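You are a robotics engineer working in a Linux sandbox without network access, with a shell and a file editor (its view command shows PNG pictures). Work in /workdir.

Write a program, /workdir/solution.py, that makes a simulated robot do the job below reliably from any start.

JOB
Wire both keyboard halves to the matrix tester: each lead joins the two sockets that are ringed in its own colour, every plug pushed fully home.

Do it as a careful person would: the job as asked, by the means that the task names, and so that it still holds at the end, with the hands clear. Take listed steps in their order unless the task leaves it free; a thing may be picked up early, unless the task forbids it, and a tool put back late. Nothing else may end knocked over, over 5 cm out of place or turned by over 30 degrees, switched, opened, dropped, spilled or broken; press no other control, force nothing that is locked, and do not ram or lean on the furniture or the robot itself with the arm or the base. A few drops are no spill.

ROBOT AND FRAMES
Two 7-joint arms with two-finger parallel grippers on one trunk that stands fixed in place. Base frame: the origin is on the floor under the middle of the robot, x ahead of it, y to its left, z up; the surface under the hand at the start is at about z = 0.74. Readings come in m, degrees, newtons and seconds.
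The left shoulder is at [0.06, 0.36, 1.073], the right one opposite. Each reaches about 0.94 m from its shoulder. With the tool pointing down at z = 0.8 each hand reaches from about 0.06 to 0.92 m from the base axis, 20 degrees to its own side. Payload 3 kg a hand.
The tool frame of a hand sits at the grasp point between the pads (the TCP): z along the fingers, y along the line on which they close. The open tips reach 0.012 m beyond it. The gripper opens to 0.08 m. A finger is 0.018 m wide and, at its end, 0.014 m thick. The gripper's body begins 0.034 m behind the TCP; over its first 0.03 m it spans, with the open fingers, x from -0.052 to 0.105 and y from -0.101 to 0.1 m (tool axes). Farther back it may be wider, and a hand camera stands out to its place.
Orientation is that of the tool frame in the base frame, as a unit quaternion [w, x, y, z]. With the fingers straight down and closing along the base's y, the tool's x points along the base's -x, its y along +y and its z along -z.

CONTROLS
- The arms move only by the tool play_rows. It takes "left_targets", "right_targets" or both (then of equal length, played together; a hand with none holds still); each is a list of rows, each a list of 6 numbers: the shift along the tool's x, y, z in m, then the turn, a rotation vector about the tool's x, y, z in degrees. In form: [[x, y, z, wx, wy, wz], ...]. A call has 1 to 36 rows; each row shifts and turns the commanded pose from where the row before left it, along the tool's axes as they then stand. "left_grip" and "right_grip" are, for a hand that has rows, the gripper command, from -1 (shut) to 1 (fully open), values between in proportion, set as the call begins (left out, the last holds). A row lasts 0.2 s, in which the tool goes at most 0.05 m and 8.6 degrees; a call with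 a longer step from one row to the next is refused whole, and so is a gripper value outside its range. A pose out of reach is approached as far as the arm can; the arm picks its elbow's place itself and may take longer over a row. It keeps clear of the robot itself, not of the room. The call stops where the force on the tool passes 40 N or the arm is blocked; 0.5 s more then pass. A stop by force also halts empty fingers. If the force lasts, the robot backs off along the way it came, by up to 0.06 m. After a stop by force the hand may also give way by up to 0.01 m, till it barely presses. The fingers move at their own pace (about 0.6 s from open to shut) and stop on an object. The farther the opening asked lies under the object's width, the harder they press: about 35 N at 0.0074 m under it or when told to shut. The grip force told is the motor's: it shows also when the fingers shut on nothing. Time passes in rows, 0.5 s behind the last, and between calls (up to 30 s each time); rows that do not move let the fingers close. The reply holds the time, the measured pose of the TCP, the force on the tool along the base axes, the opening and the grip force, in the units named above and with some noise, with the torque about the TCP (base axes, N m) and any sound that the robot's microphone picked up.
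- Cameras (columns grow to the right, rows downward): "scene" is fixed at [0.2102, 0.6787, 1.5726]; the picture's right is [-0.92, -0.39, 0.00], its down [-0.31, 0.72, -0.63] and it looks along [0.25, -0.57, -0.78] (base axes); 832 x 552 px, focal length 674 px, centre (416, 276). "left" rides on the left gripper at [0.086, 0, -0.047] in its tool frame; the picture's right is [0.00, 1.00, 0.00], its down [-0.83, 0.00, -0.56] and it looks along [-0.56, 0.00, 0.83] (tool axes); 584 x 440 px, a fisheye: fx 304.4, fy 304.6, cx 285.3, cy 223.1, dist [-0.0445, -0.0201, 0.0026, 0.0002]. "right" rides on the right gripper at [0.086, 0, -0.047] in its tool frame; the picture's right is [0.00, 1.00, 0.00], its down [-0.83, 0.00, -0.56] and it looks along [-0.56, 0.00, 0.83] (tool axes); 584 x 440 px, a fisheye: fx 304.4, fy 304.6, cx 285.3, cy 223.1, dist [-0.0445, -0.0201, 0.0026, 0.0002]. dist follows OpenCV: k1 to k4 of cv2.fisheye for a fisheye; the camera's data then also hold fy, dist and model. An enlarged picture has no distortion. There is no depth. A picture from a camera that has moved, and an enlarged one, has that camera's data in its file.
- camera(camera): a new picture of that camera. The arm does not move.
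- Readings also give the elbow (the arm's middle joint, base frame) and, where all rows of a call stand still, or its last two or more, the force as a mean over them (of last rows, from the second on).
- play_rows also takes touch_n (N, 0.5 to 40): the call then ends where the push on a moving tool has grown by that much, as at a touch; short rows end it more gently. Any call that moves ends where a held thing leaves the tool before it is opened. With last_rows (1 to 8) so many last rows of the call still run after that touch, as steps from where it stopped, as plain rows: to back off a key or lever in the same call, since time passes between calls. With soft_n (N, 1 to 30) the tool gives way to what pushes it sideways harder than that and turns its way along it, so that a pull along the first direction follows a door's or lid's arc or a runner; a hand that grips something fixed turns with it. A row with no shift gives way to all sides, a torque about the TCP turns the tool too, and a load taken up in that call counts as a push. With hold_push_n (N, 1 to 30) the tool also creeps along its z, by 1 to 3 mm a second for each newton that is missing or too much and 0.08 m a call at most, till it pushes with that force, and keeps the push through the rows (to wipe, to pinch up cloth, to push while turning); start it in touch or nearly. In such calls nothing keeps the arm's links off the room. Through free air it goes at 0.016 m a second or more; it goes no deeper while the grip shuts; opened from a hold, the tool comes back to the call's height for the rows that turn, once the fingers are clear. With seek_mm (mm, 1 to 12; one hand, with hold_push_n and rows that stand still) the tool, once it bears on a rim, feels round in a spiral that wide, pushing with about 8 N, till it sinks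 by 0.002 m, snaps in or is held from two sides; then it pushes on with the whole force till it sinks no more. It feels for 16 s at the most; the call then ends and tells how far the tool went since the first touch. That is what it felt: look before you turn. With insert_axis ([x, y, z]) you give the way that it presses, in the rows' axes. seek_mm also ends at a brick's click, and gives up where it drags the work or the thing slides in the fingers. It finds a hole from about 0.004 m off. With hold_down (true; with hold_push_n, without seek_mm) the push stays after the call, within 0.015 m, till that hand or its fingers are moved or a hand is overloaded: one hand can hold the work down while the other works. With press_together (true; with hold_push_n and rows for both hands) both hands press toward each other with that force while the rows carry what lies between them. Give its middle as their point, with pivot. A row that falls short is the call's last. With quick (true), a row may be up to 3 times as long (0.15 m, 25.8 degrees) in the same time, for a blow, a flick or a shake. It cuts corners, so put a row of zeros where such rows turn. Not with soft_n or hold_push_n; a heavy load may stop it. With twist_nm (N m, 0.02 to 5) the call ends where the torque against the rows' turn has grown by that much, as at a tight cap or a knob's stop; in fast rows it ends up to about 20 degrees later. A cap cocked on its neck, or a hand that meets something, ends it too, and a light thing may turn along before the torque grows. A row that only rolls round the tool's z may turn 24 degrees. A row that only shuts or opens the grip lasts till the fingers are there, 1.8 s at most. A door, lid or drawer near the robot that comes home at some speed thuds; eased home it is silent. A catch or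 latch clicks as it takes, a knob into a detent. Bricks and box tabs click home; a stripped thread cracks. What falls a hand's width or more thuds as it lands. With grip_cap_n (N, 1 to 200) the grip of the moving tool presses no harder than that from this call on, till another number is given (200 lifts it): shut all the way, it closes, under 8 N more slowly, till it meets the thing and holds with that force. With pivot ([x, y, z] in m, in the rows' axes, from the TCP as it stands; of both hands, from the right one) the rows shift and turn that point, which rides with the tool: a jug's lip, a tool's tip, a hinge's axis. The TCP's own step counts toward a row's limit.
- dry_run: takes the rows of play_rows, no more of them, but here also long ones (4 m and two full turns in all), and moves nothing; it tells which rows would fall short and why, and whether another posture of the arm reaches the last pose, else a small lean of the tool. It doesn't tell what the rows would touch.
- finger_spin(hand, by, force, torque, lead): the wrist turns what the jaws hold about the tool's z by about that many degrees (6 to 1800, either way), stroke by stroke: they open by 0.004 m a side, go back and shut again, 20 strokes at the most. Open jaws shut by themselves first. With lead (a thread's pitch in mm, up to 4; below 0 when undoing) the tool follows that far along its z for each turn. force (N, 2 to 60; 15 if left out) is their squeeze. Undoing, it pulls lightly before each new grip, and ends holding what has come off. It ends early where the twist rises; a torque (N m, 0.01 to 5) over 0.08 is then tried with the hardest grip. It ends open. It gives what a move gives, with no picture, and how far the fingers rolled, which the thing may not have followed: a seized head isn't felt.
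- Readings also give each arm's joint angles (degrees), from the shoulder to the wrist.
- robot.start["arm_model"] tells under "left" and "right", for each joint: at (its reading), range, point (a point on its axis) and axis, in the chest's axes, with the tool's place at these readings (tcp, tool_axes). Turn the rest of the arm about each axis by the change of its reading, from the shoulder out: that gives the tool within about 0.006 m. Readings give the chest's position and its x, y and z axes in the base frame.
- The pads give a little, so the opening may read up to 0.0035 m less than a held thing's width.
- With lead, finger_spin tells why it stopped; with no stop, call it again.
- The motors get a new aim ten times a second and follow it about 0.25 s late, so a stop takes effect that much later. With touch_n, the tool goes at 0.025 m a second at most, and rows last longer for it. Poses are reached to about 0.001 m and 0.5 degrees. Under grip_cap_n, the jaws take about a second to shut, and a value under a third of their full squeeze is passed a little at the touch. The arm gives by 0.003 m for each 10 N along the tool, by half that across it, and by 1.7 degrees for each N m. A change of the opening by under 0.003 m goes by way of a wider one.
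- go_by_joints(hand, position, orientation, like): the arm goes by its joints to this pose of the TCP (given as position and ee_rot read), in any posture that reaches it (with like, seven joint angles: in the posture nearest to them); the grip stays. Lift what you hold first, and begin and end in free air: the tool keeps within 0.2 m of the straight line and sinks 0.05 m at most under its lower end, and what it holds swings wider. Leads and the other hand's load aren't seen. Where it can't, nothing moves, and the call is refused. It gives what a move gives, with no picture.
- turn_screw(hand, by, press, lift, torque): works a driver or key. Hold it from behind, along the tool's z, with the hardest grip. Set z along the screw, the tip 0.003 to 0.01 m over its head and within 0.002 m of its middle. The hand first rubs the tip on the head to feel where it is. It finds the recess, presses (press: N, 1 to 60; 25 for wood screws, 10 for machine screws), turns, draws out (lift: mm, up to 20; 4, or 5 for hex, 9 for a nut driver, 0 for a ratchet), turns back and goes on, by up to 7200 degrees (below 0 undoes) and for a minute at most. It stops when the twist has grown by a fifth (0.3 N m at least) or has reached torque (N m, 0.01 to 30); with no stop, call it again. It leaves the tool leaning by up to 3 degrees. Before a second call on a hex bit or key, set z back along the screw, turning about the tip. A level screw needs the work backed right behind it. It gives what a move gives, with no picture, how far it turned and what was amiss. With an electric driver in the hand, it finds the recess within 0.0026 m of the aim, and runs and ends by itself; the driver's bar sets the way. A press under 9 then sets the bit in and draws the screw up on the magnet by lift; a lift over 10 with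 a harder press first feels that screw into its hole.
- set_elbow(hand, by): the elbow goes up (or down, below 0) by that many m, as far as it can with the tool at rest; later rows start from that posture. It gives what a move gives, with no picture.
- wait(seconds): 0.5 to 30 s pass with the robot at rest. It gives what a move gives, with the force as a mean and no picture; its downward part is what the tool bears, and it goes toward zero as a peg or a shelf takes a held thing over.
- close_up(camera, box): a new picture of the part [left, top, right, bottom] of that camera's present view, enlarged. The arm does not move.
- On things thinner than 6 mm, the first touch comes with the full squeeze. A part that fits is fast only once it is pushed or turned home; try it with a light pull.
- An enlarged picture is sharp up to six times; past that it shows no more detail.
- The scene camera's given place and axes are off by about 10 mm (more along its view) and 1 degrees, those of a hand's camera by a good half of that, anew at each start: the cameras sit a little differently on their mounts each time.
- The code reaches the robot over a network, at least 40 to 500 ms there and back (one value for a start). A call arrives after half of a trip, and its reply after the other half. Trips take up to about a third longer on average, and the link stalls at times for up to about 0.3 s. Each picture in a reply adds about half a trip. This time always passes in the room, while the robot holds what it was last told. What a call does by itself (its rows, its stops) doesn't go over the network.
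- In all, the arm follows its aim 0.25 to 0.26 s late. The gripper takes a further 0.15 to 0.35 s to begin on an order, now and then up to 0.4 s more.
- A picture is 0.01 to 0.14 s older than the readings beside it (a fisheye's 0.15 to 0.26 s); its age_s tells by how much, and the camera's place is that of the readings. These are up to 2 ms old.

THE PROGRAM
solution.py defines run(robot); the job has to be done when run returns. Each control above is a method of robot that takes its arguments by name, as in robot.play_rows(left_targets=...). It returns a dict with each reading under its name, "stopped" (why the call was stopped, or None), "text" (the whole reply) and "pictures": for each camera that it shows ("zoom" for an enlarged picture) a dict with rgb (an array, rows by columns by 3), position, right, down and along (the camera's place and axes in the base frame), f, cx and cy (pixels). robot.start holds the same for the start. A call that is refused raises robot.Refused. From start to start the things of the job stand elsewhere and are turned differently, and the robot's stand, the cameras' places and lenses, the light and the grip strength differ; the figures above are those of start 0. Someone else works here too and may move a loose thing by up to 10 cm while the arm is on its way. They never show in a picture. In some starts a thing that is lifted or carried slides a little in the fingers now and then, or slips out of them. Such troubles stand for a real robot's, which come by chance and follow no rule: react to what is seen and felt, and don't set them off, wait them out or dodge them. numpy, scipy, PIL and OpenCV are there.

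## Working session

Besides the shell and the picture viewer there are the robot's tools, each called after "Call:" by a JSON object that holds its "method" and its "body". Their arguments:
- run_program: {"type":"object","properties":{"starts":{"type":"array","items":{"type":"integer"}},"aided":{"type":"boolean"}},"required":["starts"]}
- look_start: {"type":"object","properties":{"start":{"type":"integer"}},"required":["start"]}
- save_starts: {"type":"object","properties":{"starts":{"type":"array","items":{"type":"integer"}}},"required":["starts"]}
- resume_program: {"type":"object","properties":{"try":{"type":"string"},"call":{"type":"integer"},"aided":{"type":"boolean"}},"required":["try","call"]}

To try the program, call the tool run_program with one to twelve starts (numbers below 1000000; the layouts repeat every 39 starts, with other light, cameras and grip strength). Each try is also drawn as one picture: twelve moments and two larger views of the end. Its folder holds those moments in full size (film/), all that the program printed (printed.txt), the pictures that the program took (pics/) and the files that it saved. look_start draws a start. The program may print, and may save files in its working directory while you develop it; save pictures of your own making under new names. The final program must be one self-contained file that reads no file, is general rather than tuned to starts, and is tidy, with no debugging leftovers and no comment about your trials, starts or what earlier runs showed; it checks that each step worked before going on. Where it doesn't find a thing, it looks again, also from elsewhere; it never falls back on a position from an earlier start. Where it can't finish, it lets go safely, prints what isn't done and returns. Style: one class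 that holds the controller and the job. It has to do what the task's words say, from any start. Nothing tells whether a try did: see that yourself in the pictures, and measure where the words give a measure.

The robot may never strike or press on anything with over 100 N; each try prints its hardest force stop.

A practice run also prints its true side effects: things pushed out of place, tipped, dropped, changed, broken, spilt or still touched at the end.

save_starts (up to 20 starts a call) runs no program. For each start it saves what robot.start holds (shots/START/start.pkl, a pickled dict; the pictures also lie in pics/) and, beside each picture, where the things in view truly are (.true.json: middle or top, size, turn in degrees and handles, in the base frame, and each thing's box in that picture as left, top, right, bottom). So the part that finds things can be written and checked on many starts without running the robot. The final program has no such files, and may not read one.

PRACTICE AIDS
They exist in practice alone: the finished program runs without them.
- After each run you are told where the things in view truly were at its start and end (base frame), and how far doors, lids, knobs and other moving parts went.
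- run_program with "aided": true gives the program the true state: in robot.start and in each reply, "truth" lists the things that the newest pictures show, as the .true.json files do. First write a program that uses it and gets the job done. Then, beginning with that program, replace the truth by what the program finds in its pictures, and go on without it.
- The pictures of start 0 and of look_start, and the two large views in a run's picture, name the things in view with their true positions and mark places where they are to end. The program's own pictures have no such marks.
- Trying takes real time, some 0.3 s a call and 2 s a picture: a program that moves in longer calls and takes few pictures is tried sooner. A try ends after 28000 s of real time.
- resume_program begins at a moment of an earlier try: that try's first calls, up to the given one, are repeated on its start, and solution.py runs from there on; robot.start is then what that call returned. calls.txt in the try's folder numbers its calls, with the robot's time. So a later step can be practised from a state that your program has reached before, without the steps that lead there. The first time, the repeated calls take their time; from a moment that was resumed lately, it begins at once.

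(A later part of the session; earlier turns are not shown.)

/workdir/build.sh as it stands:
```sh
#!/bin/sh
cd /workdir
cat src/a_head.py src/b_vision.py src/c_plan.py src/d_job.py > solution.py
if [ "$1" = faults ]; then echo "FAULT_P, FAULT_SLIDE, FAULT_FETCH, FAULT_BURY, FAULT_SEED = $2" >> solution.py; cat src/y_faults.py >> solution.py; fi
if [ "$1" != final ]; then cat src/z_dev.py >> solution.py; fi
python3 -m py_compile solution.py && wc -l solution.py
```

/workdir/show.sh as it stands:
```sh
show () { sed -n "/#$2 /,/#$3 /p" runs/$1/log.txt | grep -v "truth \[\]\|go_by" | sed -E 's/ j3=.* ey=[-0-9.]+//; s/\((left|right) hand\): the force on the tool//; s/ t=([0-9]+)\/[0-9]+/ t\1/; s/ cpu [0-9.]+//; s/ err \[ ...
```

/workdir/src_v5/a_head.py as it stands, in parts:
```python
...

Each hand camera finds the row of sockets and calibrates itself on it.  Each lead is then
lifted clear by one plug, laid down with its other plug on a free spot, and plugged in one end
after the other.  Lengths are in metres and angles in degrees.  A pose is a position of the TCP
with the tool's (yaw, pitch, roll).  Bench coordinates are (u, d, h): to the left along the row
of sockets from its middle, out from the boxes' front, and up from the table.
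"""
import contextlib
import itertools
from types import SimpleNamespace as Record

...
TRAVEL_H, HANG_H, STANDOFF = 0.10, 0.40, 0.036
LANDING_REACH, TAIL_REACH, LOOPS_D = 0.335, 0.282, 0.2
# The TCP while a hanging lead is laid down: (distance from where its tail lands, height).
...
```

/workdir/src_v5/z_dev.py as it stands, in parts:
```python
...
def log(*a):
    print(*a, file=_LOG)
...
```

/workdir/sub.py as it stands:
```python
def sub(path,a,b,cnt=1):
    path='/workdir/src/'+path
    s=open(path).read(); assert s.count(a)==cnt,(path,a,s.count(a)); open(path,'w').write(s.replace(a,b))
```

```bash
cd /workdir; cat src/b_vision.py src/c_plan.py
```

```text
# ---------------------------------------------------------------------------- geometry

def unit(vectors):
    return vectors / np.maximum(np.linalg.norm(vectors, axis=-1, keepdims=True), 1e-12)


def heading(yaw, climb=0.0):
    """The unit vector(s) of a compass direction and a climb."""
    yaw, climb = np.broadcast_arrays(np.radians(yaw), np.radians(climb))
    return np.stack([np.cos(yaw) * np.cos(climb), np.sin(yaw) * np.cos(climb), np.sin(climb)], -1)


def bearing(vector):
    return np.degrees(np.arctan2(vector[1], vector[0]))


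def wrap(angle):
    return (angle + 180) % 360 - 180


def tool_axes(angles):
    """At zero the fingers point down with the camera toward the robot; pitch leans them ahead."""
    yaw, pitch, roll = angles
    return Rotation.from_euler("ZXY", [yaw, roll, 180 - pitch], degrees=True).as_matrix()


def grid(*ranges):
    """All combinations of the given values, one to a row."""
    return np.stack(np.meshgrid(*ranges, indexing="ij"), -1).reshape(-1, len(ranges))


def spread(half, step):
    return step * np.arange(-round(half / step), round(half / step) + 1)


def to_base(bench, u, d, h=0.0):
    u, d, h = (np.asarray(value, float)[..., None] for value in (u, d, h))
    return bench.origin + u * heading(bench.yaw + 90) - d * heading(bench.yaw) + h * UP


def to_bench(bench, points):
    offset = points - bench.origin
    return offset @ heading(bench.yaw + 90), -offset @ heading(bench.yaw), offset @ UP


# ---------------------------------------------------------------------------- cameras

def make_view(picture, mount):
    """A picture with its camera; mount corrects the camera's given place (shift, then turn)."""
    axes = Rotation.from_matrix(np.transpose([picture[k] for k in ("right", "down", "along")]))
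    return Record(rgb=picture["rgb"],
                  position=np.asarray(picture["position"]) + axes.apply(mount[:3]),
                  axes=(axes * Rotation.from_rotvec(mount[3:])).as_matrix(),
                  focal=np.array([picture["f"], picture.get("fy", picture["f"])]),
                  centre=np.array([picture["cx"], picture["cy"]]),
                  dist=picture["dist"] if picture.get("model") == "fisheye" else None)


def project(view, points):
    local = (points - view.position) @ view.axes
    if view.dist is None:
        scale = 1 / np.maximum(local[..., 2], 1e-6)
    else:
        off_axis = np.maximum(np.hypot(local[..., 0], local[..., 1]), 1e-9)
        angle = np.arctan2(off_axis, local[..., 2])
        scale = angle * np.polyval([*view.dist[::-1], 1], angle ** 2) / off_axis
    return local[..., :2] * scale[..., None] * view.focal + view.centre


def sample(view, image, points):
    """What an image of this view holds where it shows the points; zero outside of it."""
    pixels = project(view, points).astype(np.float32).reshape(-1, 2)
    padded = np.pad(pixels, ((0, -len(pixels) % 1024), (0, 0))).reshape(-1, 1024, 2)
    values = cv2.remap(image, padded, None, cv2.INTER_LINEAR).reshape(-1, *image.shape[2:])
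    return values[:len(pixels)].reshape(points.shape[:-1] + image.shape[2:])


# ---------------------------------------------------------------------------- colours

def chroma(rgb, table):
    """How a colour departs from the table's, whatever its brightness."""
    ratio = (rgb + 4) / (table + 4)
    return ratio / ratio.mean(-1, keepdims=True) - 1


TINT_CHROMA = (TINTS / TINTS.mean(-1, keepdims=True) - 1).astype(np.float32)


def lead_amounts(rgb, table, shade):
    """For each lead's colour, how fully each pixel shows it; shade is the table's light there."""
    tint = chroma(rgb, table).astype(np.float32)
    strength = np.linalg.norm(tint, axis=-1)
    agreement = unit(tint) @ unit(TINT_CHROMA).T
    amounts = np.clip(tint @ TINT_CHROMA.T / (TINT_CHROMA ** 2).sum(1) * 2.2 - 0.45, 0, 1)
    nearest = agreement[..., :WHITE].argmax(-1)
    for colour in range(WHITE):
        amounts[..., colour] *= (nearest == colour) & (strength > 0.13)
    light = (rgb / table).min(-1) / shade
    coloured = cv2.dilate(amounts[..., :WHITE].max(-1), np.ones((3, 3)))
    amounts[..., WHITE] *= (np.clip((light - 0.8) / 0.3, 0, 1) * (strength < 0.25)
                            * (agreement[..., WHITE] > 0.75) * (coloured < 0.5))
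    amounts[rgb.max(-1) < 14] = 0
    return np.ascontiguousarray(np.moveaxis(amounts, -1, 0))


def table_shade(rgb, table):
    """How brightly the table is lit around each pixel."""
    light = cv2.resize((rgb / table).mean(-1).astype(np.float32), None, fx=1 / 8, fy=1 / 8,
                       interpolation=cv2.INTER_AREA)
    tint = cv2.resize(np.linalg.norm(chroma(cv2.blur(rgb, (3, 3)), table), axis=-1),
                      light.shape[::-1], interpolation=cv2.INTER_AREA)
    bare = (tint < 0.07).astype(np.float32)
    usual = np.median(light[bare > 0]) if bare.any() else np.median(light)
    bare *= light > 0.45 * usual
    blurred = [cv2.GaussianBlur(a, (0, 0), 3) for a in (light * bare, bare)]
    return cv2.resize((blurred[0] + 0.02 * usual) / (blurred[1] + 0.02), rgb.shape[1::-1])


def read_colours(view, table):
    """Adds to a view the leads' colours, the bare table and the light on a scale of ratios."""
    view.table = table
    view.light = np.log(cv2.GaussianBlur(view.rgb, (0, 0), 1) + 15)
    rgb = cv2.GaussianBlur(view.rgb, (0, 0), 0.6 if view.dist is not None else 1.2)
    shade = table_shade(rgb, table)
    view.leads = lead_amounts(rgb, table, shade)
    light = (rgb / table).mean(-1) / shade
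    tint = np.linalg.norm(chroma(cv2.blur(rgb, (3, 3)), table), axis=-1)
    view.bare = ((tint < 0.09) & (light > 0.5) & (light < 1.25)).astype(np.float32)
    return view


# ---------------------------------------------------------------------------- sockets

def find_bench(view):
    """The row of coloured labels on the dark boxes gives the sockets' rough place, or None."""
    xs, ys = np.arange(1.0, 0.35, -0.002), np.arange(0.7, -0.7, -0.002)
    points = grid(xs, ys, [TABLE_Z + BOX_H]).reshape(len(xs), len(ys), 3)
    light = np.log(sample(view, view.rgb, points).max(-1) + 8)
    label = cv2.erode(cv2.blur(light, (3, 1)), np.ones((3, 7)))
    beside, behind = cv2.blur(light, (3, 5)), cv2.blur(light, (11, 1))
    around = np.maximum.reduce([np.roll(beside, 9, 1), np.roll(beside, -9, 1),
                                np.roll(behind, 7, 0)])
    contrast = cv2.dilate(np.clip(label - around, 0, 0.7), np.ones((3, 3)))
    contrast = cv2.GaussianBlur(contrast, (0, 0), 1)
    best, bench = 4.0, None
    for yaw in spread(25, 0.5):
        shifts = np.round(SOCKET_U[:, None] * heading(yaw + 90)[:2] / 0.002).astype(int)
        total = sum(np.roll(contrast, shift, (0, 1)) for shift in shifts)
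        if total.max() > best:
            best = total.max()
            origin = points.reshape(-1, 3)[total.argmax()] + LABEL_D * heading(yaw) - BOX_H * UP
            bench = Record(origin=origin, yaw=yaw)
    return bench


def fit_ring(view, centre, yaw, search):
    """The true centre and the colour of the ring that is expected at centre, or None."""
    across = heading(yaw + 90)
    turns = np.linspace(0, 2 * np.pi, 48, endpoint=False)
    spokes = np.cos(turns)[:, None] * across + np.sin(turns)[:, None] * UP
    light = np.log(view.rgb.max(-1) + 5)
    places = centre + grid(*[spread(search, 0.001)] * 2) @ np.array([across, UP])
    inside, outside = (sample(view, light, places[:, None] + radius * spokes).mean(-1)
                       for radius in (RING_RADIUS - 0.002, RING_RADIUS + 0.002))
    centre = places[np.argmax(inside - outside)]
    radii = RING_RADIUS + spread(0.004, 0.0001)
    model = np.c_[np.cos(turns), np.sin(turns), np.ones(len(turns))]
    for _ in range(2):
        values = sample(view, view.rgb, centre + spokes[:, None] * radii[:, None])
        colour, face = np.median(values[:, :10], (0, 1)), np.median(values[:, -10:], (0, 1))
        step = colour - face
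        if step.max() < 8:
            return None
        edge = radii[0] + 0.0001 * (np.clip((values - face) @ step / (step @ step), 0, 1).sum(1)
                                    - 0.5)
        good = np.ones(len(turns), bool)
        for _ in range(3):
            fit = np.linalg.lstsq(model[good], edge[good], rcond=None)[0]
            miss = np.abs(edge - model @ fit)
            good = miss < max(3.5 * np.median(miss), 1e-4)
        centre = centre + fit[0] * across + fit[1] * UP
    if np.sqrt(np.mean(miss ** 2)) > 0.0005 or abs(fit[2] - RING_RADIUS) > 0.0015:
        return None
    return Record(centre=centre, colour=colour)


def calibrate(pictures, bench, socket_u):
    """Fits the bench and a camera's mount to the rings at socket_u in that camera's pictures.
    Also gives the colours in which each ring was seen."""
    def unpack(x):
        bench = Record(origin=x[:3], yaw=np.degrees(x[3]))
        return (bench, to_base(bench, socket_u, 0, SOCKET_H),
                [make_view(picture, x[4:]) for picture in pictures])

    def misses(x):
        _, centres, views = unpack(x)
        expected = np.array([project(view, centres) for view in views])
        return np.r_[(expected[seen] - pixels).ravel(), 20 * x[4:]]

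    x = np.r_[bench.origin, np.radians(bench.yaw), np.zeros(6)]
    for search in (0.016, 0.005, 0.002):
        bench, centres, views = unpack(x)
        rings = [[fit_ring(view, centre, bench.yaw, search) for centre in centres]
                 for view in views]
        seen = np.array([[ring is not None for ring in row] for row in rings])
        pixels = np.reshape([project(view, ring.centre) for view, row in zip(views, rings)
                             for ring in row if ring], (-1, 2))
        result = least_squares(misses, x, loss="soft_l1", f_scale=0.3, x_scale=1e-3)
        x = result.x
    seen[seen.copy()] = np.hypot(*result.fun[:-6].reshape(-1, 2).T) < 1
    colours = [[rings[row][column].colour for row in np.flatnonzero(seen[:, column])]
               for column in range(len(socket_u))]
    return unpack(x)[0], x[4:], colours


# ---------------------------------------------------------------------------- plugs

def plug_points(view, noses, axes, stations, margin):
    """The stations, each on either side of each plug, moved outward by margin."""
    sight = unit(view.position - noses + axes * BARREL / 2)
    side = unit(np.cross(axes, sight))
    top = np.cross(side, axes) * np.where((sight * axes).sum(-1, keepdims=True) < 0, 1, -1)
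    back, radius, turn = np.array([(back, radius, either) for back, radius, turn in stations
                                   for either in (turn, 180 - turn)]).T[..., None]
    rim = np.cos(np.radians(turn)) * side[:, None] + np.sin(np.radians(turn)) * top[:, None]
    return noses[:, None] - back * axes[:, None] + np.maximum(radius + margin, 0) * rim


def plug_match(view, colour, middles, axes, margin):
    """Near 1 where a plug of that colour fills the outline and ends at it."""
    def along_outline(margin):
        stations = [(back, BARREL_RADIUS, 0) for back in np.linspace(0.003, 0.023, 5)]
        stations += [(-margin, BARREL_RADIUS, turn) for turn in (25, 45, 65)]
        stations += [(BARREL + margin, BARREL_RADIUS, turn) for turn in (-15, -35)]
        stations += [(0.032, 0.0033, 0), (0.035, 0.0029, 0), (0.04, CABLE_RADIUS, 0),
                     (0.045, CABLE_RADIUS, 0)]
        points = plug_points(view, middles + axes * BARREL / 2, axes, stations, margin)
        return sample(view, view.leads[colour], points).mean(-1)

    return along_outline(-margin) - along_outline(margin)


def fit_plug(view, colour, middle, yaw, search, turn):
    """Fits a plug that lies on the table near the given middle of its barrel."""
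    for half, step, half_turn, turn_step, margin in ((search, 0.002, turn, 10, 0.002),
                                                     (0.002, 0.001, 8, 4, 0.0015),
                                                     (0.0008, 0.0004, 3, 1.5, 0.001)):
        tries = grid(spread(half, step), spread(half, step), [0], spread(half_turn, turn_step))
        scores = plug_match(view, colour, middle + tries[:, :3], heading(yaw + tries[:, 3]), margin)
        best = tries[scores.argmax()]
        middle, yaw = middle + best[:3], wrap(yaw + best[3])
    match = plug_match(view, colour, middle[None], heading([yaw]), 0.002)[0]
    return Record(colour=colour, middle=middle, yaw=yaw, match=match)


def silhouette(view, plug):
    """How fully each pixel of a close view has the colour of the given plug's sleeve."""
    rgb = cv2.GaussianBlur(view.rgb, (0, 0), 1)
    sleeve = plug.nose - np.linspace(0.028, 0.036, 17)[:, None] * plug.axis + 0.002 * UP
    own = np.median(sample(view, rgb, sleeve), 0)
    tint = chroma(own, view.table)
    alike = chroma(rgb, view.table) @ tint / max(tint @ tint, 0.005)
    light = rgb @ own / max(own @ own, 1) / (0.4 if np.linalg.norm(tint) < 0.25 else 0.15)
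    alone = 1 - np.delete(view.leads, [plug.colour, WHITE], 0).max(0)
    return np.float32(np.clip(2 * alike - 0.5, 0, 1) * np.clip(2 * light - 1.5, 0, 1) * alone)


def fall(view, image, plugs, stations, width, margin=0.0):
    """By how much an image falls across the stations of the plugs, moved outward by margin."""
    inside, outside = (sample(view, image, plug_points(view, *plugs, stations, margin + offset))
                       for offset in (-width, width))
    return inside - outside


def rear_match(view, shape, plugs):
    """Near 1 for the plugs whose rear outline is that of a silhouette."""
    return np.mean([fall(view, shape, plugs, REAR_OUTLINE, w) for w in (0.0003, 0.0006)], (0, 2))


def fit_held(view, expected):
    """Fits the plug between the fingers: first its two ends, then all of its edges."""
    side = unit(np.cross(expected.axis, UP))
    frame = np.array([expected.axis, side, np.cross(side, expected.axis)])
    doubt = np.array([0.003, 0.0015, 0.0007, 0.04, 0.1])
    shape = silhouette(view, expected)

    def posed(x):
        return (expected.nose + x[:3] @ frame)[None], unit(expected.axis + x[3:] @ frame[1:])[None]

    def ends(noses, axes):
        return noses - np.array([[0.001], [0.03]]) * axes

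    def pixels(x, margin=0.0):
        stations = FRONT_ARC + SLEEVE_FOOT + REAR_OUTLINE
        return project(view, plug_points(view, *posed(x), stations, margin)[0])

    def edges(x, margin):
        arcs = fall(view, view.light, posed(x), FRONT_ARC + SLEEVE_FOOT, 0.0001, margin)
        outline = fall(view, shape, posed(x), REAR_OUTLINE, 0.00015, margin)
        return np.r_[14 * arcs[0].max(-1), 2.5 * outline[0]]

    across = np.array([side, np.cross(side, unit(expected.nose - view.position))])
    shifts = grid(spread(0.003, 0.00025), spread(0.009, 0.00015)) @ across
    tries = expected.nose + shifts, np.tile(expected.axis, (len(shifts), 1))
    front = np.clip(fall(view, view.light, tries, FRONT_ARC, 0.00015).max(-1), 0, 0.35)
    best = [np.sqrt(front).mean(1).argmax(), rear_match(view, shape, tries).argmax()]
    seen = project(view, ends(expected.nose, expected.axis) + shifts[best])
    x = least_squares(lambda x: np.r_[(project(view, ends(*posed(x))) - seen).ravel(), x / doubt],
                      np.zeros(5), x_scale=doubt).x
    for reach in (0.0007, 0.0004):
        margins = spread(reach, 0.00005)
        strength = np.array([edges(x, margin) for margin in margins])
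        spots = np.array([pixels(x, margin) for margin in margins])
        seen = spots[strength.argmax(0), np.arange(spots.shape[1])]
        weight = np.clip(strength.max(0), 0, 1)
        normals = unit(spots[-1] - spots[0]) * weight[:, None] / 1.5
        result = least_squares(lambda x: np.r_[((pixels(x) - seen) * normals).sum(1), x / doubt],
                               x, loss="cauchy", x_scale=doubt)
        x = result.x
    return Record(nose=posed(x)[0][0], axis=posed(x)[1][0],
                  match=np.mean(weight * (np.abs(result.fun[:-5]) < 1.3)))


def seat_gap(view, socket, yaw):
    """How far the nose of the plug in a socket stands off from it; None if no plug is there."""
    ahead = heading(yaw)
    tries = grid(np.arange(-0.002, PIN, 0.0002), spread(0.001, 0.00025))
    noses = socket.centre + tries @ heading(yaw + np.array([180, 90]))
    plugs = noses, np.tile(ahead, (len(noses), 1))
    shape = silhouette(view, Record(nose=socket.centre - 0.002 * ahead, axis=ahead,
                                    colour=socket.colour))
    front = np.clip(fall(view, view.light, plugs, FRONT_ARC, 0.0003).max(-1), 0, 0.35)
    best = (rear_match(view, shape, plugs) + np.sqrt(front).mean(1)).argmax()
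    body = noses[best] - np.linspace(0.02, 0.034, 15)[:, None] * ahead
    return tries[best, 0] if sample(view, view.leads[socket.colour], body).mean() > 0.5 else None


def wider_than(mask, width):
    disc = cv2.getStructuringElement(cv2.MORPH_ELLIPSE, (width, width))
    return cv2.morphologyEx(mask.astype(np.uint8), cv2.MORPH_OPEN, disc, borderValue=0) > 0


def make_chart(view, bench, u, d):
    """The table from above at a pixel a millimetre, between the limits u and d."""
    us, ds = np.arange(*u, 0.001), np.arange(*d, 0.001)
    points = to_base(bench, us[None], ds[:, None], 0.004)
    leads = np.array([sample(view, amount, points) for amount in view.leads])
    return Record(view=view, bench=bench, us=us, ds=ds, points=points, leads=leads,
                  barrels=np.array([wider_than(amount > 0.6, 9) for amount in leads]),
                  bulky=wider_than(sample(view, view.bare, points) < 0.5, 29))


def other_leads(layers, colour):
    return np.delete(layers, colour, 0).max(0) > 0.5


def chart_at(chart, layer, points):
    """A layer's values under the points; beyond the chart's edge, those at the edge."""
    u, d, _ = to_bench(chart.bench, points)
    index = [(d - chart.ds[0]) * 1000, (u - chart.us[0]) * 1000]
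    return ndimage.map_coordinates(layer, index, order=0, mode="nearest")


def find_plugs(chart, colour):
    """The plugs of one colour that lie on the charted part of the table, best first."""
    blobs = cv2.GaussianBlur(chart.leads[colour], (0, 0), 4.5)
    peaks = np.argwhere((blobs == cv2.dilate(blobs, np.ones((15, 15)))) & (blobs > 0.42))
    plugs = []
    for row, column in sorted(peaks, key=lambda peak: -blobs[tuple(peak)])[:14]:
        middle = to_base(chart.bench, chart.us[column], chart.ds[row], BARREL_RADIUS)
        plugs.append(fit_plug(chart.view, colour, middle, 0, 0.008, 180))
    kept = []
    for plug in sorted(plugs, key=lambda plug: -plug.match):
        if plug.match > PLUG_MATCH and all(np.linalg.norm(plug.middle - other.middle) > 0.012
                                           for other in kept):
            kept.append(plug)
    return kept


# ---------------------------------------------------------------------------- planning

def make_path(poses, step, turn):
    """Straight lines through the poses, in pieces of at most that step and turn."""
    path = [poses[0]]
    for pose in poses[1:]:
        change = pose - path[-1]
        count = np.ceil(max(np.linalg.norm(change[:3]) / step, np.abs(change[3:]).sum() / turn))
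        path.extend(np.linspace(path[-1], pose, max(int(count), 1) + 1)[1:])
    return path


def make_rows(path):
    rows = []
    for before, after in zip(path, path[1:]):
        back = tool_axes(before[3:]).T
        spin = Rotation.from_matrix(back @ tool_axes(after[3:])).as_rotvec(degrees=True)
        rows.append(np.r_[back @ (after - before)[:3], spin].tolist())
    return rows


def shifted(pose, shift):
    return np.r_[pose[:3] + shift, pose[3:]]


def look_pose(camera, yaw, pitch):
    """The pose that puts the hand's camera at the given place."""
    return np.r_[camera - tool_axes((yaw, pitch, 0)) @ CAMERA_IN_TOOL, yaw, pitch, 0]


def strain(hand, pose):
    """How awkward a pose is for an arm: zero if easy, infinite if surely out of reach."""
    fingers = tool_axes(pose[3:])[:, 2]
    arm = pose[:3] - WRIST_BACK * fingers - SHOULDER * [1, SIDE[hand], 1]
    outward = unit(arm * [1, 1, 0])
    length = np.linalg.norm(arm - WRIST_ASIDE * unit(outward - (outward @ fingers) * fingers))
    far, near = length - LONGEST_ARM, SHORTEST_ARM - length
    twist = abs(SIDE[hand] * (pose[3] - bearing(arm)) - WRIST_MIDDLE) - WRIST_RANGE
    if far > 0 or near > 0 or twist > 25 or -SIDE[hand] * pose[1] > REACH_ACROSS:
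        return np.inf
    return 150 * max(far + 0.025, 0) + 40 * max(near + 0.04, 0) + 0.15 * max(twist + 10, 0)


def gripper_room(bench, pose, seated_u):
    """How far the gripper can sink from a pose before it nears a box, a key or a seated plug."""
    u, d, h = to_bench(bench, pose[:3] + UNDERSIDE @ tool_axes(pose[3:]).T)
    over_box = (np.abs(u) < BOX_U + 0.003) & (d < 0.003)
    over_keys = over_box & (np.abs(u) > KEYS_U) & (d < KEYS_D)
    over_plug = (np.abs(u[:, None] - seated_u) < 0.008).any(1) & (d < 0.04)
    tops = [np.inf, KEYS_H + 0.004, BOX_H + 0.0003, SOCKET_H + BARREL_RADIUS + 0.002]
    return np.min(h - np.select([u < WALL_U, over_keys, over_box, over_plug], tops, -np.inf))


def clutter(chart, plug):
    """Whether a cable lies beside a plug or across its sleeve, and whether it can't be taken."""
    def covered(layer, along, aside):
        aside = np.arange(*aside, 0.001)
        spots = grid(np.arange(*along, 0.001), np.r_[-aside, aside])
        points = plug.middle + spots @ heading(plug.yaw + np.array([0, 90]))
        return chart_at(chart, layer, points).sum()

    cables = other_leads(chart.leads, plug.colour)
    solid = other_leads(chart.barrels, plug.colour) | chart.bulky
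    fingers = (-0.013, 0.0075)
    return Record(beside=covered(cables, fingers, (0.004, 0.025)) > 12,
                  across=covered(cables, (-0.045, -0.013), (0.0005, 0.002)) > 8,
                  blocked=(covered(solid, fingers, (0.004, 0.024)) > 25
                           or covered(cables, fingers, (0.0005, 0.004)) > 24))


def grasp_pose(bench, plug, angles, seated_u):
    """The lowest pose for taking a lying plug, and how far the fingertips reach past its axis."""
    axes = tool_axes(angles)
    centre = plug.middle + (BARREL / 2 - GRIP_BEHIND_NOSE) * heading(plug.yaw)
    corner = np.abs(axes[2, :2]) @ [FINGER_WIDTH / 2, OPENING / 2 + FINGER_THICKNESS]
    depth = (BARREL_RADIUS - corner - TABLE_CLEARANCE) / -axes[2, 2]
    pose = np.r_[centre + (depth - FINGER_TIP) * axes[:, 2], angles]
    lift = np.clip(-gripper_room(bench, pose, seated_u), 0, 1)
    return shifted(pose, lift * UP), depth - lift


def socket_pose(bench, socket, pitch, standoff=0.0):
    """The pose that holds a plug in the usual way with its nose this far before the socket."""
    angles = (bench.yaw, pitch, 0)
    centre = socket.centre - (standoff + GRIP_BEHIND_NOSE) * heading(bench.yaw)
    return np.r_[centre + (BARREL_RADIUS - FINGER_TIP) * tool_axes(angles)[:, 2], angles]


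def holds(bench, socket):
    """The hands and pitches with which a plug can be pushed into a socket, each with a cost."""
    for hand, pitch in itertools.product(SIDE, (0, 5, 10, 14)):
        cost = (0.1 * pitch + 20 * (hand != socket.hand)
                + strain(hand, socket_pose(bench, socket, pitch, -0.004)))
        if cost < np.inf:
            yield Record(hand=hand, pitch=pitch, cost=cost)


def grasps(bench, plug, socket, seated_u):
    """The ways to take a lying plug to a socket.  Near a box the hand rolls away from it."""
    away = np.sign(wrap(plug.yaw - bench.yaw))
    for hold in holds(bench, socket):
        pose, depth = None, SHALLOWEST_GRIP
        for roll in (0, 3, 6, 8, 9, 10, 11, 12):
            rolled = grasp_pose(bench, plug, (plug.yaw, hold.pitch, -away * roll), seated_u)
            if rolled[1] > depth:
                pose, depth = rolled
            elif pose is not None:
                break
        for turn in (-360, 0, 360) if pose is not None else ():
            turned = pose + [0, 0, 0, turn, 0, 0]
            cost = (max(strain(hold.hand, shifted(turned, lift * UP)) for lift in (0, TRAVEL_H))
                    + hold.cost + 1200 * max(SOUND_GRIP - depth, 0)
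                    + 0.03 * max(abs(turned[3] - bench.yaw) - 150, 0))
            if cost < np.inf:
                yield Record(hand=hold.hand, pose=turned, plug=plug, socket=socket, cost=cost)


def rakes(chart, plug, seated_u):
    """The ways to draw a plug out from the boxes with the fingers behind it, each with a cost."""
    bench = chart.bench
    u, d, _ = to_bench(bench, plug.middle - 0.003 * heading(plug.yaw))
    path = []
    for tip_d, pitch in ((max(d - 0.021, RAKE_FROM_D), RAKE_PITCH), (RAKE_TO_D, 0)):
        axes = tool_axes((bench.yaw, pitch, 0))
        tip = to_base(bench, u, tip_d, RAKE_H + abs(axes[2, 0]) * FINGER_WIDTH / 2)
        path.append(np.r_[tip - FINGER_TIP * axes[:, 2], bench.yaw, pitch, 0])
    if (d > RAKE_TO_D or abs(u) > BOX_U + 0.04 or any(abs(seated_u - u) < 0.045)
            or gripper_room(bench, path[0], seated_u) < 0):
        return
    swept = to_base(bench, *grid(u + spread(0.03, 0.002), np.arange(d, RAKE_TO_D + 0.04, 0.002)).T)
    in_the_way = chart_at(chart, other_leads(chart.leads, plug.colour), swept).mean()
    for hand in SIDE:
        cost = (max(strain(hand, pose) for pose in path) + 40 * in_the_way
                + 600 * max(0.03 - d, 0) + (u * SIDE[hand] < 0))
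        if cost < np.inf:
            yield Record(hand=hand, path=path, plug=plug, cost=cost)


def cheapest(options):
    return min(options, key=lambda option: option.cost, default=None)


def laying_path(point, yaw, pitch):
    """The poses that put a hanging lead's tail down at a point and draw the lead out from it."""
    return [np.r_[point + reach * heading(yaw) + (height - BARREL_RADIUS) * UP, yaw, pitch, 0]
            for reach, height in LAYING]


def best_landing(chart, socket, seated_u):
    """Where to lay the tail of a lead that goes into this socket first, with a cost."""
    bench = chart.bench
    to_cable, to_bulk = (ndimage.distance_transform_edt(~layer) / 1000 for layer in (
        other_leads(chart.leads, socket.colour),
        other_leads(chart.barrels, socket.colour) | chart.bulky))
    start = to_base(bench, socket.u, STANDOFF + GRIP_BEHIND_NOSE, BARREL_RADIUS)
    side = np.sign(socket.mate.u - socket.u)
    best = Record(cost=np.inf)
    for yaw in bench.yaw + 180 - side * np.arange(30, 90, 2):
        landing, back = start + LANDING_REACH * heading(yaw), wrap(yaw + 180)
        tail = start + TAIL_REACH * heading(yaw) - 0.015 * heading(bench.yaw)
        u, d, _ = to_bench(bench, landing)
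        if abs(u) > BOX_U + 0.11 or not 0.07 < d < 0.26:
            continue
        around = tail + grid(*[spread(0.015, 0.0075)] * 2, [0])
        cost = (100 * np.maximum(0.032 - chart_at(chart, to_cable, around), 0).mean()
                + 400 * np.maximum(0.04 - chart_at(chart, to_bulk, around), 0).mean()
                + sum(60 * max(0.07 - np.linalg.norm(tail - spot), 0) for spot in socket.tails)
                + min(max(strain(socket.hand, pose) for pose in laying_path(landing, back, 0)), 15))
        for aside in (-0.015, 0.015) if cost < best.cost else ():
            plug = Record(middle=tail + aside * heading(bench.yaw), yaw=bench.yaw + side * 92)
            grasp = cheapest(grasps(bench, plug, socket.mate, seated_u))
            cost += min(grasp.cost, 10) / 2 if grasp else 6
        if cost < best.cost:
            best = Record(cost=cost, point=landing, tail=tail, yaw=back)
    return best
```

```bash
cd /workdir; . ./show.sh; show 022_start59 505 532 170; cat src/y_faults.py
```

```text
# ---- fault injection (development only)
_FR = [None]
_FETCHED = [0]
_play0 = Wiring.play
def _play(self, pose, *a, **k):
    if _FR[0] is None:
        _FR[0] = np.random.default_rng(int(abs(self.robot.start["left_position"][0] * 1e4 + self.robot.start["left_force"][0] * 10)) + FAULT_SEED)
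    if self.held and "touch_n" not in k and "opening" not in k and self.aim[2] > 0.80 and _FR[0].random() < FAULT_P:
        log("!! FAULT drop at", _short(self.aim))
        self.call("play_rows", **{self.hand + "_targets": [[0.0] * 6], self.hand + "_grip": -0.6})
        self.call("play_rows", **{self.hand + "_targets": [[0.0] * 6], self.hand + "_grip": -1})
    return _play0(self, pose, *a, **k)
Wiring.play = _play
_close0 = Wiring.close_on_plug
def _close(self, nose, axis):
    if self.aim[2] < 0.765 and _FR[0].random() < FAULT_SLIDE:
        along, up, tilt = _FR[0].uniform(-0.005, 0.005), _FR[0].uniform(0, 0.003), _FR[0].uniform(-8, 12)
        log("!! FAULT slide %.1f %.1f %.0f" % (along * 1e3, up * 1e3, tilt))
        before = self.pose()
        self.play(self.aim + np.r_[along * axis + up * UP, 0, tilt, 0], step=0.002, touch_n=4)
        _close0(self, nose, axis)
        centred = tool_axes(before[3:]) * [1, 0, 1]
        self.held = Record(nose=(nose - before[:3]) @ centred, axis=unit(axis @ centred))
        self.play(self.aim + np.r_[0.008 * UP, 0, 0, 0]); self.play(self.aim - np.r_[0, 0, 0, 0, tilt, 0])
    else:
        _close0(self, nose, axis)
Wiring.close_on_plug = _close
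if FAULT_BURY:
    Wiring.urgent = lambda self, choices: []
    _choices2 = Wiring.choices
    def _choices3(self, chart, plugs, sockets):
        r = _choices2(self, chart, plugs, sockets)
        for g in r:
            g.cost += 80 * (0.15 - to_bench(self.bench, g.plug.middle)[1]) if not g.doubtful else 0
        return r
    Wiring.choices = _choices3
_choices0 = Wiring.choices
def _choices1(self, chart, plugs, sockets):
    r = _choices0(self, chart, plugs, sockets)
    f = [g for g in r if g.fetch and not g.doubtful]
    if FAULT_FETCH and not _FETCHED[0] and r:
        for socket in sockets:
            other = Record(**{**vars(socket), "hand": "left" if socket.hand == "right" else "right"})
            for g in r:
                if g.socket is socket and g.landing and not g.doubtful and not _FETCHED[0] and len(self.tried) > 6:
                    alt = cheapest([x for x in grasps(self.bench, g.plug, socket, self.seated_u()) if x.hand != socket.hand])
                    if alt:
                        g.hand, g.pose, g.cost, g.fetch = alt.hand, alt.pose, -1, True
                        _FETCHED[0] = 1
                        log("!! FAULT fetch")
    return r
Wiring.choices = _choices1
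```

```bash
cd /workdir; sed -n 215,275p src/d_job.py; sed -n 715,750p runs/022_start59/log.txt | cut -c1-200; ls runs/022_start59 runs/022_start59/pics | head -30
```

```text
            lane = chart.ds @ lead.sum(1) / (lead.sum() + 1)
            for plug in own:
                grasp = cheapest(grasps(self.bench, plug, socket, self.seated_u()))
                if grasp:
                    near, tries = clutter(chart, plug), self.tries_at(plug)
                    grasp.landing, grasp.crossed = landing, near.across
                    grasp.fetch = bool(landing) and grasp.hand != socket.hand
                    grasp.doubtful = near.blocked or tries > 1 or plug.match < SURE_MATCH
                    grasp.way_in = WAYS_IN[(tries + near.blocked) % len(WAYS_IN)]
                    grasp.cost += (40 * lane + 2 * near.beside + 6 * near.across + 4 * tries
                                   + 10 * (1 - plug.match) + 30 * grasp.doubtful
                                   + (landing.cost if landing else 0))
                    choices.append(grasp)
        return [grasp for grasp in choices if grasp.cost < np.inf]

    def best_rake(self, chart, plugs, choices):
        """The best way to rake out a lead that lies too near the boxes to be taken, or None."""
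        settled = ({grasp.plug.colour for grasp in choices if self.tries_at(grasp.plug) < 2}
                   | {socket.colour for socket in self.sockets if socket.seated})
        options = [rake for plug in plugs if plug.colour not in settled and self.tries_at(plug) < 4
                   for rake in rakes(chart, plug, self.seated_u())]
        for rake in options:
            rake.cost += 4 * self.tries_at(rake.plug)
        return cheapest(options)

    def urgent(self, choices):
        """The choices for leads that other leads, once wired, could bury."""
        places = [(grasp.plug.colour, *to_bench(self.bench, grasp.plug.middle))
                  for grasp in choices if not grasp.doubtful]
        safe = {colour for colour, u, d, _ in places if abs(u) > BOX_U or d > LOOPS_D}
        return [grasp for grasp in choices if not grasp.doubtful and grasp.plug.colour not in safe]

    def urgent_and_on_top(self, choices):
        return [grasp for grasp in self.urgent(choices) if not grasp.crossed]

    # ------------------------------------------------------------------------ picking and carrying

    def pick(self, grasp):
        """Takes a lying plug after a closer look."""
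        self.tried.append(grasp.plug.middle)
        self.use(grasp.hand)
        above = self.at_height(grasp.pose, TRAVEL_H)
        if not self.reaches(above, grasp.pose):
            raise Setback("the plug is out of reach")
        self.move(above, still=1, opening=OPENING)
        view = self.view()
        plug = fit_plug(view, grasp.plug.colour, grasp.plug.middle, grasp.plug.yaw, 0.012, 30)
        poses = [other.pose for other in grasps(self.bench, plug, grasp.socket, self.seated_u())
                 if other.hand == self.hand and abs(other.pose[3] - above[3]) < 60]
        if plug.match < PLUG_MATCH or not poses:
            raise Setback("the plug does not lie as it was seen")
        u, d, _ = to_bench(self.bench, plug.middle)
        chart = make_chart(view, self.bench, (u - 0.04, u + 0.04), (d - 0.04, d + 0.04))
        if clutter(chart, plug).blocked and not grasp.doubtful:
            raise Setback("something is in the fingers' way")
        pose, axis = min(poses, key=lambda pose: abs(pose[4] - above[4])), heading(plug.yaw)
        way_in = next(way for way in (grasp.way_in, -grasp.way_in, 0) if way == 0 or gripper_room(
            self.bench, shifted(pose, way * axis), self.seated_u()) > -0.0005)
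        if way_in:
            self.move(shifted(self.aim, way_in * axis))
        self.come_down(shifted(pose, way_in * axis), plug.middle[2])
  #507 t=766/1334 r 8 rows (0.4349 -0.2926 0.8395 -88.4 0.1 0.2) err [-91.5 -45.6 -73.8] F [0.2, 0.3, -0.2] w 0.0183 j3=13,2,-3,99 ey=-0.343  grip=-0.53  
  #508 camera {'camera': 'right'}
     truth []
    fit {colour=purple middle=(0.4345 -0.2967 0.7460) yaw=-87 match=1}
  #509 go_by_joints {} [  1.   2.   9. 160.   0.  18.  99.] [ 13.   2.  -3. 160.   0.  18.  98.] [0.5 0.2 0.1] 766.9 None None
  #510 t=771/1342 r 15 rows (0.4348 -0.2939 0.7660 -86.8 0.1 0.2) err [  0.2   0.2 -74.1] F [-0.2, 0.4, -0.2] w 0.0183 j3=12,18,-1,95 ey=-0.326  ch_n=6  
  #511 t=772/1344 r 5 rows (0.4341 -0.2938 0.7565 -87.4 0.1 -0.4) err [-0.2 -0.1 -9.3] F [-0.3, -0.9, 0.5] w 0.0183 j3=12,20,-1,95 ey=-0.325  ch_n=3  
  #512 t=773/1346 r 3 rows (0.4345 -0.2937 0.7537 -86.9 0.1 0.1) err [ 0.7 -0.1 -2.8] F [0.5, 0.0, 0.5] w 0.0183 j3=11,21,-1,95 ey=-0.322  ch_n=3  
!! FAULT slide 4.9 1.8 2
  #513 t=775/1347 r 3 rows (0.4347 -0.2986 0.7551 -87.1 2.1 0.3) err [ 0.6 -5.1  1.3] F [0.8, 0.5, -0.5] w 0.0183 j3=17,20,-6,97 ey=-0.313  ch_n=4  
  #514 t=778/1351 r 1 rows (0.4347 -0.2984 0.7552 -87.0 2.1 0.3) err [ 0.4 -0.  -0.4] F [-0.4, 0.8, 0.0] w 0.0113 j3=17,20,-6,97 ey=-0.313  ap_n=6 grip=-1  
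  #515 t=779/1354 r 1 rows (0.4347 -0.2984 0.7552 -87.0 2.1 0.3) err [ 0.4 -0.  -0.4] F [-0.1, -1.1, 0.4] w 0.0103 j3=17,20,-6,97 ey=-0.313  ap_n=2e+02 grip=-1  
  #516 t=780/1356 r 1 rows (0.4343 -0.2986 0.7626 -87.0 2.1 0.3) err [-0.  -0.2  7. ] F [0.6, -1.1, -0.8] w 0.0103 j3=18,19,-7,97 ey=-0.312   
  #517 t=781/1358 r 1 rows (0.4344 -0.2989 0.7626 -87.0 0.1 0.1) err [ 0.1 -0.5 -1. ] F [-0.7, -0.2, -0.7] w 0.0103 j3=11,19,-1,94 ey=-0.327   
> carry {hand=right u=-0.057 colour=purple} {cost=0 point=(0.4657 -0.3214 0.7460) tail=(0.4832 -0.2796 0.7460) yaw=52.2}
  #518 t=782/1361 r 2 rows (0.4346 -0.2987 0.7748 -87.0 0.1 0.1) err [ 0.3 -0.3 11.2] F [0.0, 0.4, -0.4] w 0.0103 j3=12,16,-2,94 ey=-0.328   
  #519 t=783/1365 r 4 rows (0.4344 -0.2994 0.8393 -61.8 -0.3 0.1) err [ 0.1 -1.  63.7] F [-0.1, 1.0, 0.4] w 0.0103 j3=7,2,2,70 ey=-0.346   
  #520 t=785/1371 r 7 rows (0.4737 -0.2985 0.9910 -62.0 -0.3 0.2) err [ 39.4  -0.1 150.9] F [-0.2, 0.3, 0.2] w 0.0103 j3=6,-16,2,69 ey=-0.358   
  #521 go_by_joints {} [ -8. -16.  16. 149.   1.  47.  69.] [ -6. -16.  15. 149.   6.  47.  66.] [0.7 0.3 0.7] 786.5 None None
  #522 t=788/1379 r 7 rows (0.5141 -0.2985 1.1397 -62.0 -0.3 0.1) err [ 40.   -0.3 149.6] F [0.3, -0.2, -0.7] w 0.0103 j3=-7,-18,13,66 ey=-0.340   
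  #523 t=791/1385 r 8 rows (0.5147 -0.2774 1.1405 -5.2 -0.3 0.1) err [ 0.8 20.7  0.4] F [-0.4, -0.4, 0.1] w 0.0103 j3=1,-17,8,13 ey=-0.349   
  #524 t=794/1392 r 12 rows (0.5147 -0.2580 1.1399 52.0 -0.2 0.1) err [ 0.4 20.1 -0.2] F [0.0, -0.6, 0.2] w 0.0103 j3=9,-16,3,-40 ey=-0.357   
  #525 go_by_joints {} [ -8. -16.  21. 126.   1.  70. -40.] [ -6. -17.  17. 126.   5.  71. -44.] [ 0.1 -0.3 -0.2] 795.0 None None
  #526 t=797/1399 r 6 rows (0.5414 -0.2252 1.0407 52.1 -0.3 -0.0) err [ 26.7  33.  -99.4] F [-0.6, -1.2, 1.4] w 0.0103 j3=-4,-6,20,-38 ey=-0.337   
!! FAULT drop at (0.5393 -0.2266 1.0401 52.2 -0.2 0.0)
  #527 t=798/1401 r 1 rows (0.5413 -0.2254 1.0406 52.0 -0.2 0.1) err [2.  1.2 0.5] F [-0.4, -0.7, -0.3] w 0.0165 j3=-4,-6,20,-38 ey=-0.337  grip=-0.6  thud
  #528 t=799/1403 r 1 rows (0.5413 -0.2254 1.0406 52.0 -0.2 0.1) err [2.  1.2 0.5] F [0.8, -0.3, -0.3] w 0.0 j3=-4,-6,20,-38 ey=-0.337  grip=-1  thud, thud
  #529 t=801/1405 r 6 rows (0.5885 -0.1622 0.9813 52.0 -0.3 -0.0) err [ 49.2  64.4 -58.8] F [0.0, -0.2, -1.2] w 0.0 j3=-1,10,22,-28 ey=-0.330   
!! carry the plug has left the fingers
> let_go
  #530 t=802/1406 r 1 rows (0.5886 -0.1622 0.9809 52.0 -0.3 0.2) err [0.3 1.2 0.8] F [-0.6, -0.1, 0.7] w 0.0189 j3=-1,10,22,-28 ey=-0.330  ap_n=2e+02 grip=-0.53  
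  #531 t=803/1406 r 1 rows (0.5886 -0.1622 0.9809 52.0 -0.3 0.2) err [0.3 1.2 0.8] F [0.8, -0.3, 0.3] w 0.0189 j3=-1,10,22,-28 ey=-0.330   
  #532 t=806/1408 r 9 rows (0.5889 -0.1239 0.9802 52.1 -0.3 -0.0) err [ 0.6 39.5  0.1] F [0.0, -0.2, 0.4] w 0.0189 j3=2,12,23,-24 ey=-0.323  ch_n=10  
> survey right 0.2 0.17
  #533 t=807/1409 r 5 rows (0.6045 -0.1612 0.9827 26.0 -10.2 0.2) err [ 16.2 -37.8   2.6] F [-0.6, 0.8, -0.3] w 0.08 j3=3,17,18,-1 ey=-0.324  grip=1  
  #534 t=809/1411 r 6 rows (0.6182 -0.2008 0.9858 0.1 -20.2 0.0) err [ 14.9 -39.2   2.5] F [-0.2, -0.3, 0.1] w 0.08 j3=2,22,14,16 ey=-0.332  grip=1  
runs/022_start59:
calls.txt
film
film.png
log.txt
pics
printed.txt
solution.py
state.pkl

runs/022_start59/pics:
000_left.json
000_left.png
000_right.json
000_right.png
000_scene.json
000_scene.png
006_left.json
006_left.png
008_left.json
008_left.png
012_left.json
012_left.png
015_left.json
015_left.png
018_left.json
018_left.png
021_left.json
021_left.png
025_left.json
```

View /workdir/runs/022_start59/film.png

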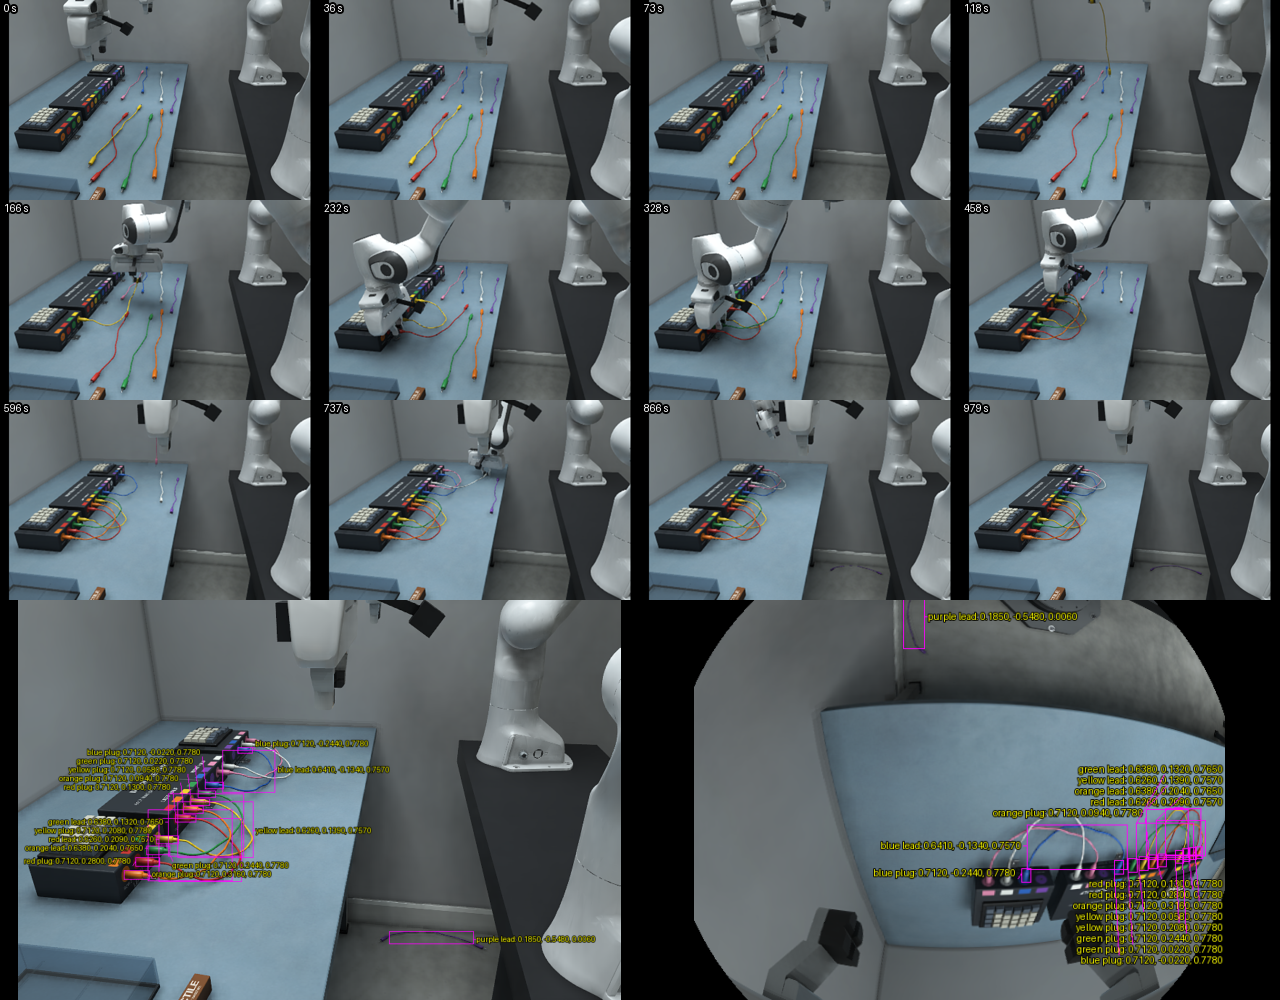

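```bash
cd /workdir; cat > t60.py <<'E'
import re,glob,pickle,numpy as np
rows=[]
for f in sorted(glob.glob('runs/01[4-9]_*/log.txt')+glob.glob('runs/022_*/log.txt')):
    t=open(f).read()
    L=t.split('\n')
    for i,l in enumerate(L):
        m=re.match(r'> carry \{hand=(\w+) u=([-\d.]+) colour=(\w+)\} \{cost=([-\d.e]+) point=\(([-\d. ]+)\) tail=\(([-\d. ]+)\) yaw=([-\d.]+)',l)
        if m:
            yaw=abs(float(m.group(7)))
            rows.append((f,float(m.group(2)),m.group(3),float(m.group(4)),yaw,0.052+0.335*np.cos(np.radians(yaw))))
y=np.array([r[4] for r in rows]); d=np.array([r[5] for r in rows]); c=np.array([r[3] for r in rows])
print(len(rows)); 
for lo,hi in ((0,.1),(.1,.14),(.14,.18),(.18,.22),(.22,.245),(.245,.3)):
    k=(d>=lo)&(d<hi); print(lo,hi,k.sum(),np.round(np.median(c[k]),2) if k.any() else None)
E
python3 t60.py; cat summ.py | head -40
```

```text
527
0 0.1 21 0.73
0.1 0.14 50 0.21
0.14 0.18 93 0.0
0.18 0.22 74 0.0
0.22 0.245 93 0.0
0.245 0.3 196 0.0
import sys,re,glob,pickle,numpy as np
from types import SimpleNamespace as Record
for run in sorted(glob.glob('runs/%s_start*'%sys.argv[1]),key=lambda r:int(r.split('start')[1])):
    L=open(run+'/log.txt').read().split('\n'); S=pickle.load(open(run+'/state.pkl','rb'))
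    n=0; ctx=''; ev=[]; tries=[]; match=[]; gaps=[]; t=0; ey=(9,0); tucks=0
    for l in L:
        m=re.match(r'  #(\d+)( t=(\d+))?',l)
        if m: n=int(m[1]); t=int(m[3] or t)
        m=re.match(r'  #\d+ t=\S+ r .* ey=(\S+)',l)
        if m: ey=min(ey,(float(m[1]),n))
        tucks+='go_by' in l
        if l.startswith('> '): ctx=l.split()[1]
        if l.startswith('> insert'): tries.append(0)
        if l.startswith(('> unplug','> press_again','> rake_out')): ev.append(l.split()[1]+'#%d'%n)
        if l.startswith('< enter'): tries[-1]+=1
        if l.startswith('< press_home False'): ev.append('nopress#%d'%n)
        if l.startswith('< fit_held'): match.append(float(re.search(r'match=([\d.e-]+)',l)[1]))
        if l.startswith('< seat_gap'): gaps.append(9 if 'None' in l else float(l.split()[2])*1e3)
        if 'STOP' in l and 'changed by as much' not in l: ev.append('%s:%s#%d'%('F40' if '40 N' in l else 'STOP',ctx,n))
        if 'SHORT' in l: ev.append('SHORT:%s#%d'%(ctx,n))
        if l.startswith('!!'): ev.append('[#%d %s]'%(n,l[3:70]))
        if 'Traceback' in l: ev.append('CRASH')
        if re.search(r'thud|falls|lands',l): ev.append('thud#%d'%n)
    o=S['bench'].origin if S.get('bench') else np.zeros(3)
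    print(run[5:],'(%.2f,%.2f)'%tuple(o[:2]),'t=%d n=%d'%(t,n),'ey%.3f#%d'%ey,'tk',tucks,'tries',''.join(map(str,tries)).replace('1'*16,'ok'),'held>=%.2f'%min(match or [0]),'gap %.1f..%.1f/%d'%(min(gaps or [0]),max(gaps or [0]),len(gaps)),*ev)
```

```bash
cd /workdir; python3 - <<'E'
from sub import sub
sub('c_plan.py', """                + sum(60 * max(0.07 - np.linalg.norm(tail - spot), 0) for spot in socket.tails)
""", """                + 12 * max(d - CLEAR_OF_EDGE_D, 0)
                + sum(60 * max(0.07 - np.linalg.norm(tail - spot), 0) for spot in socket.tails)
""")
sub('a_head.py', "LANDING_REACH, TAIL_REACH, LOOPS_D = 0.335, 0.282, 0.2", "LANDING_REACH, TAIL_REACH, LOOPS_D, CLEAR_OF_EDGE_D = 0.335, 0.282, 0.2, 0.19")
sub('a_head.py', """Each hand camera finds the row of sockets and calibrates itself on it.  Each lead is then
lifted clear by one plug, laid down with its other plug on a free spot, and plugged in one end
after the other.  Lengths are in metres and angles in degrees.  A pose is a position of the TCP
with the tool's (yaw, pitch, roll).  Bench coordinates are (u, d, h): to the left along the row
of sockets from its middle, out from the boxes' front, and up from the table.
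""", """Each hand camera finds the row of sockets and calibrates itself on it.  Each lead is then
lifted clear by one plug, laid down with its other plug on a free spot, and plugged in one end
after the other.  A lead that lies too near the boxes is raked out first.  In the end every
socket is looked at, and a plug that stands off is pressed home again.

Lengths are in metres and angles in degrees.  A pose is a position of the TCP with the tool's
(yaw, pitch, roll).  Bench coordinates are (u, d, h): to the left along the row of sockets from
its middle, out from the boxes' front, and up from the table.
""")
E
./build.sh
```

```text
1326 solution.py
```

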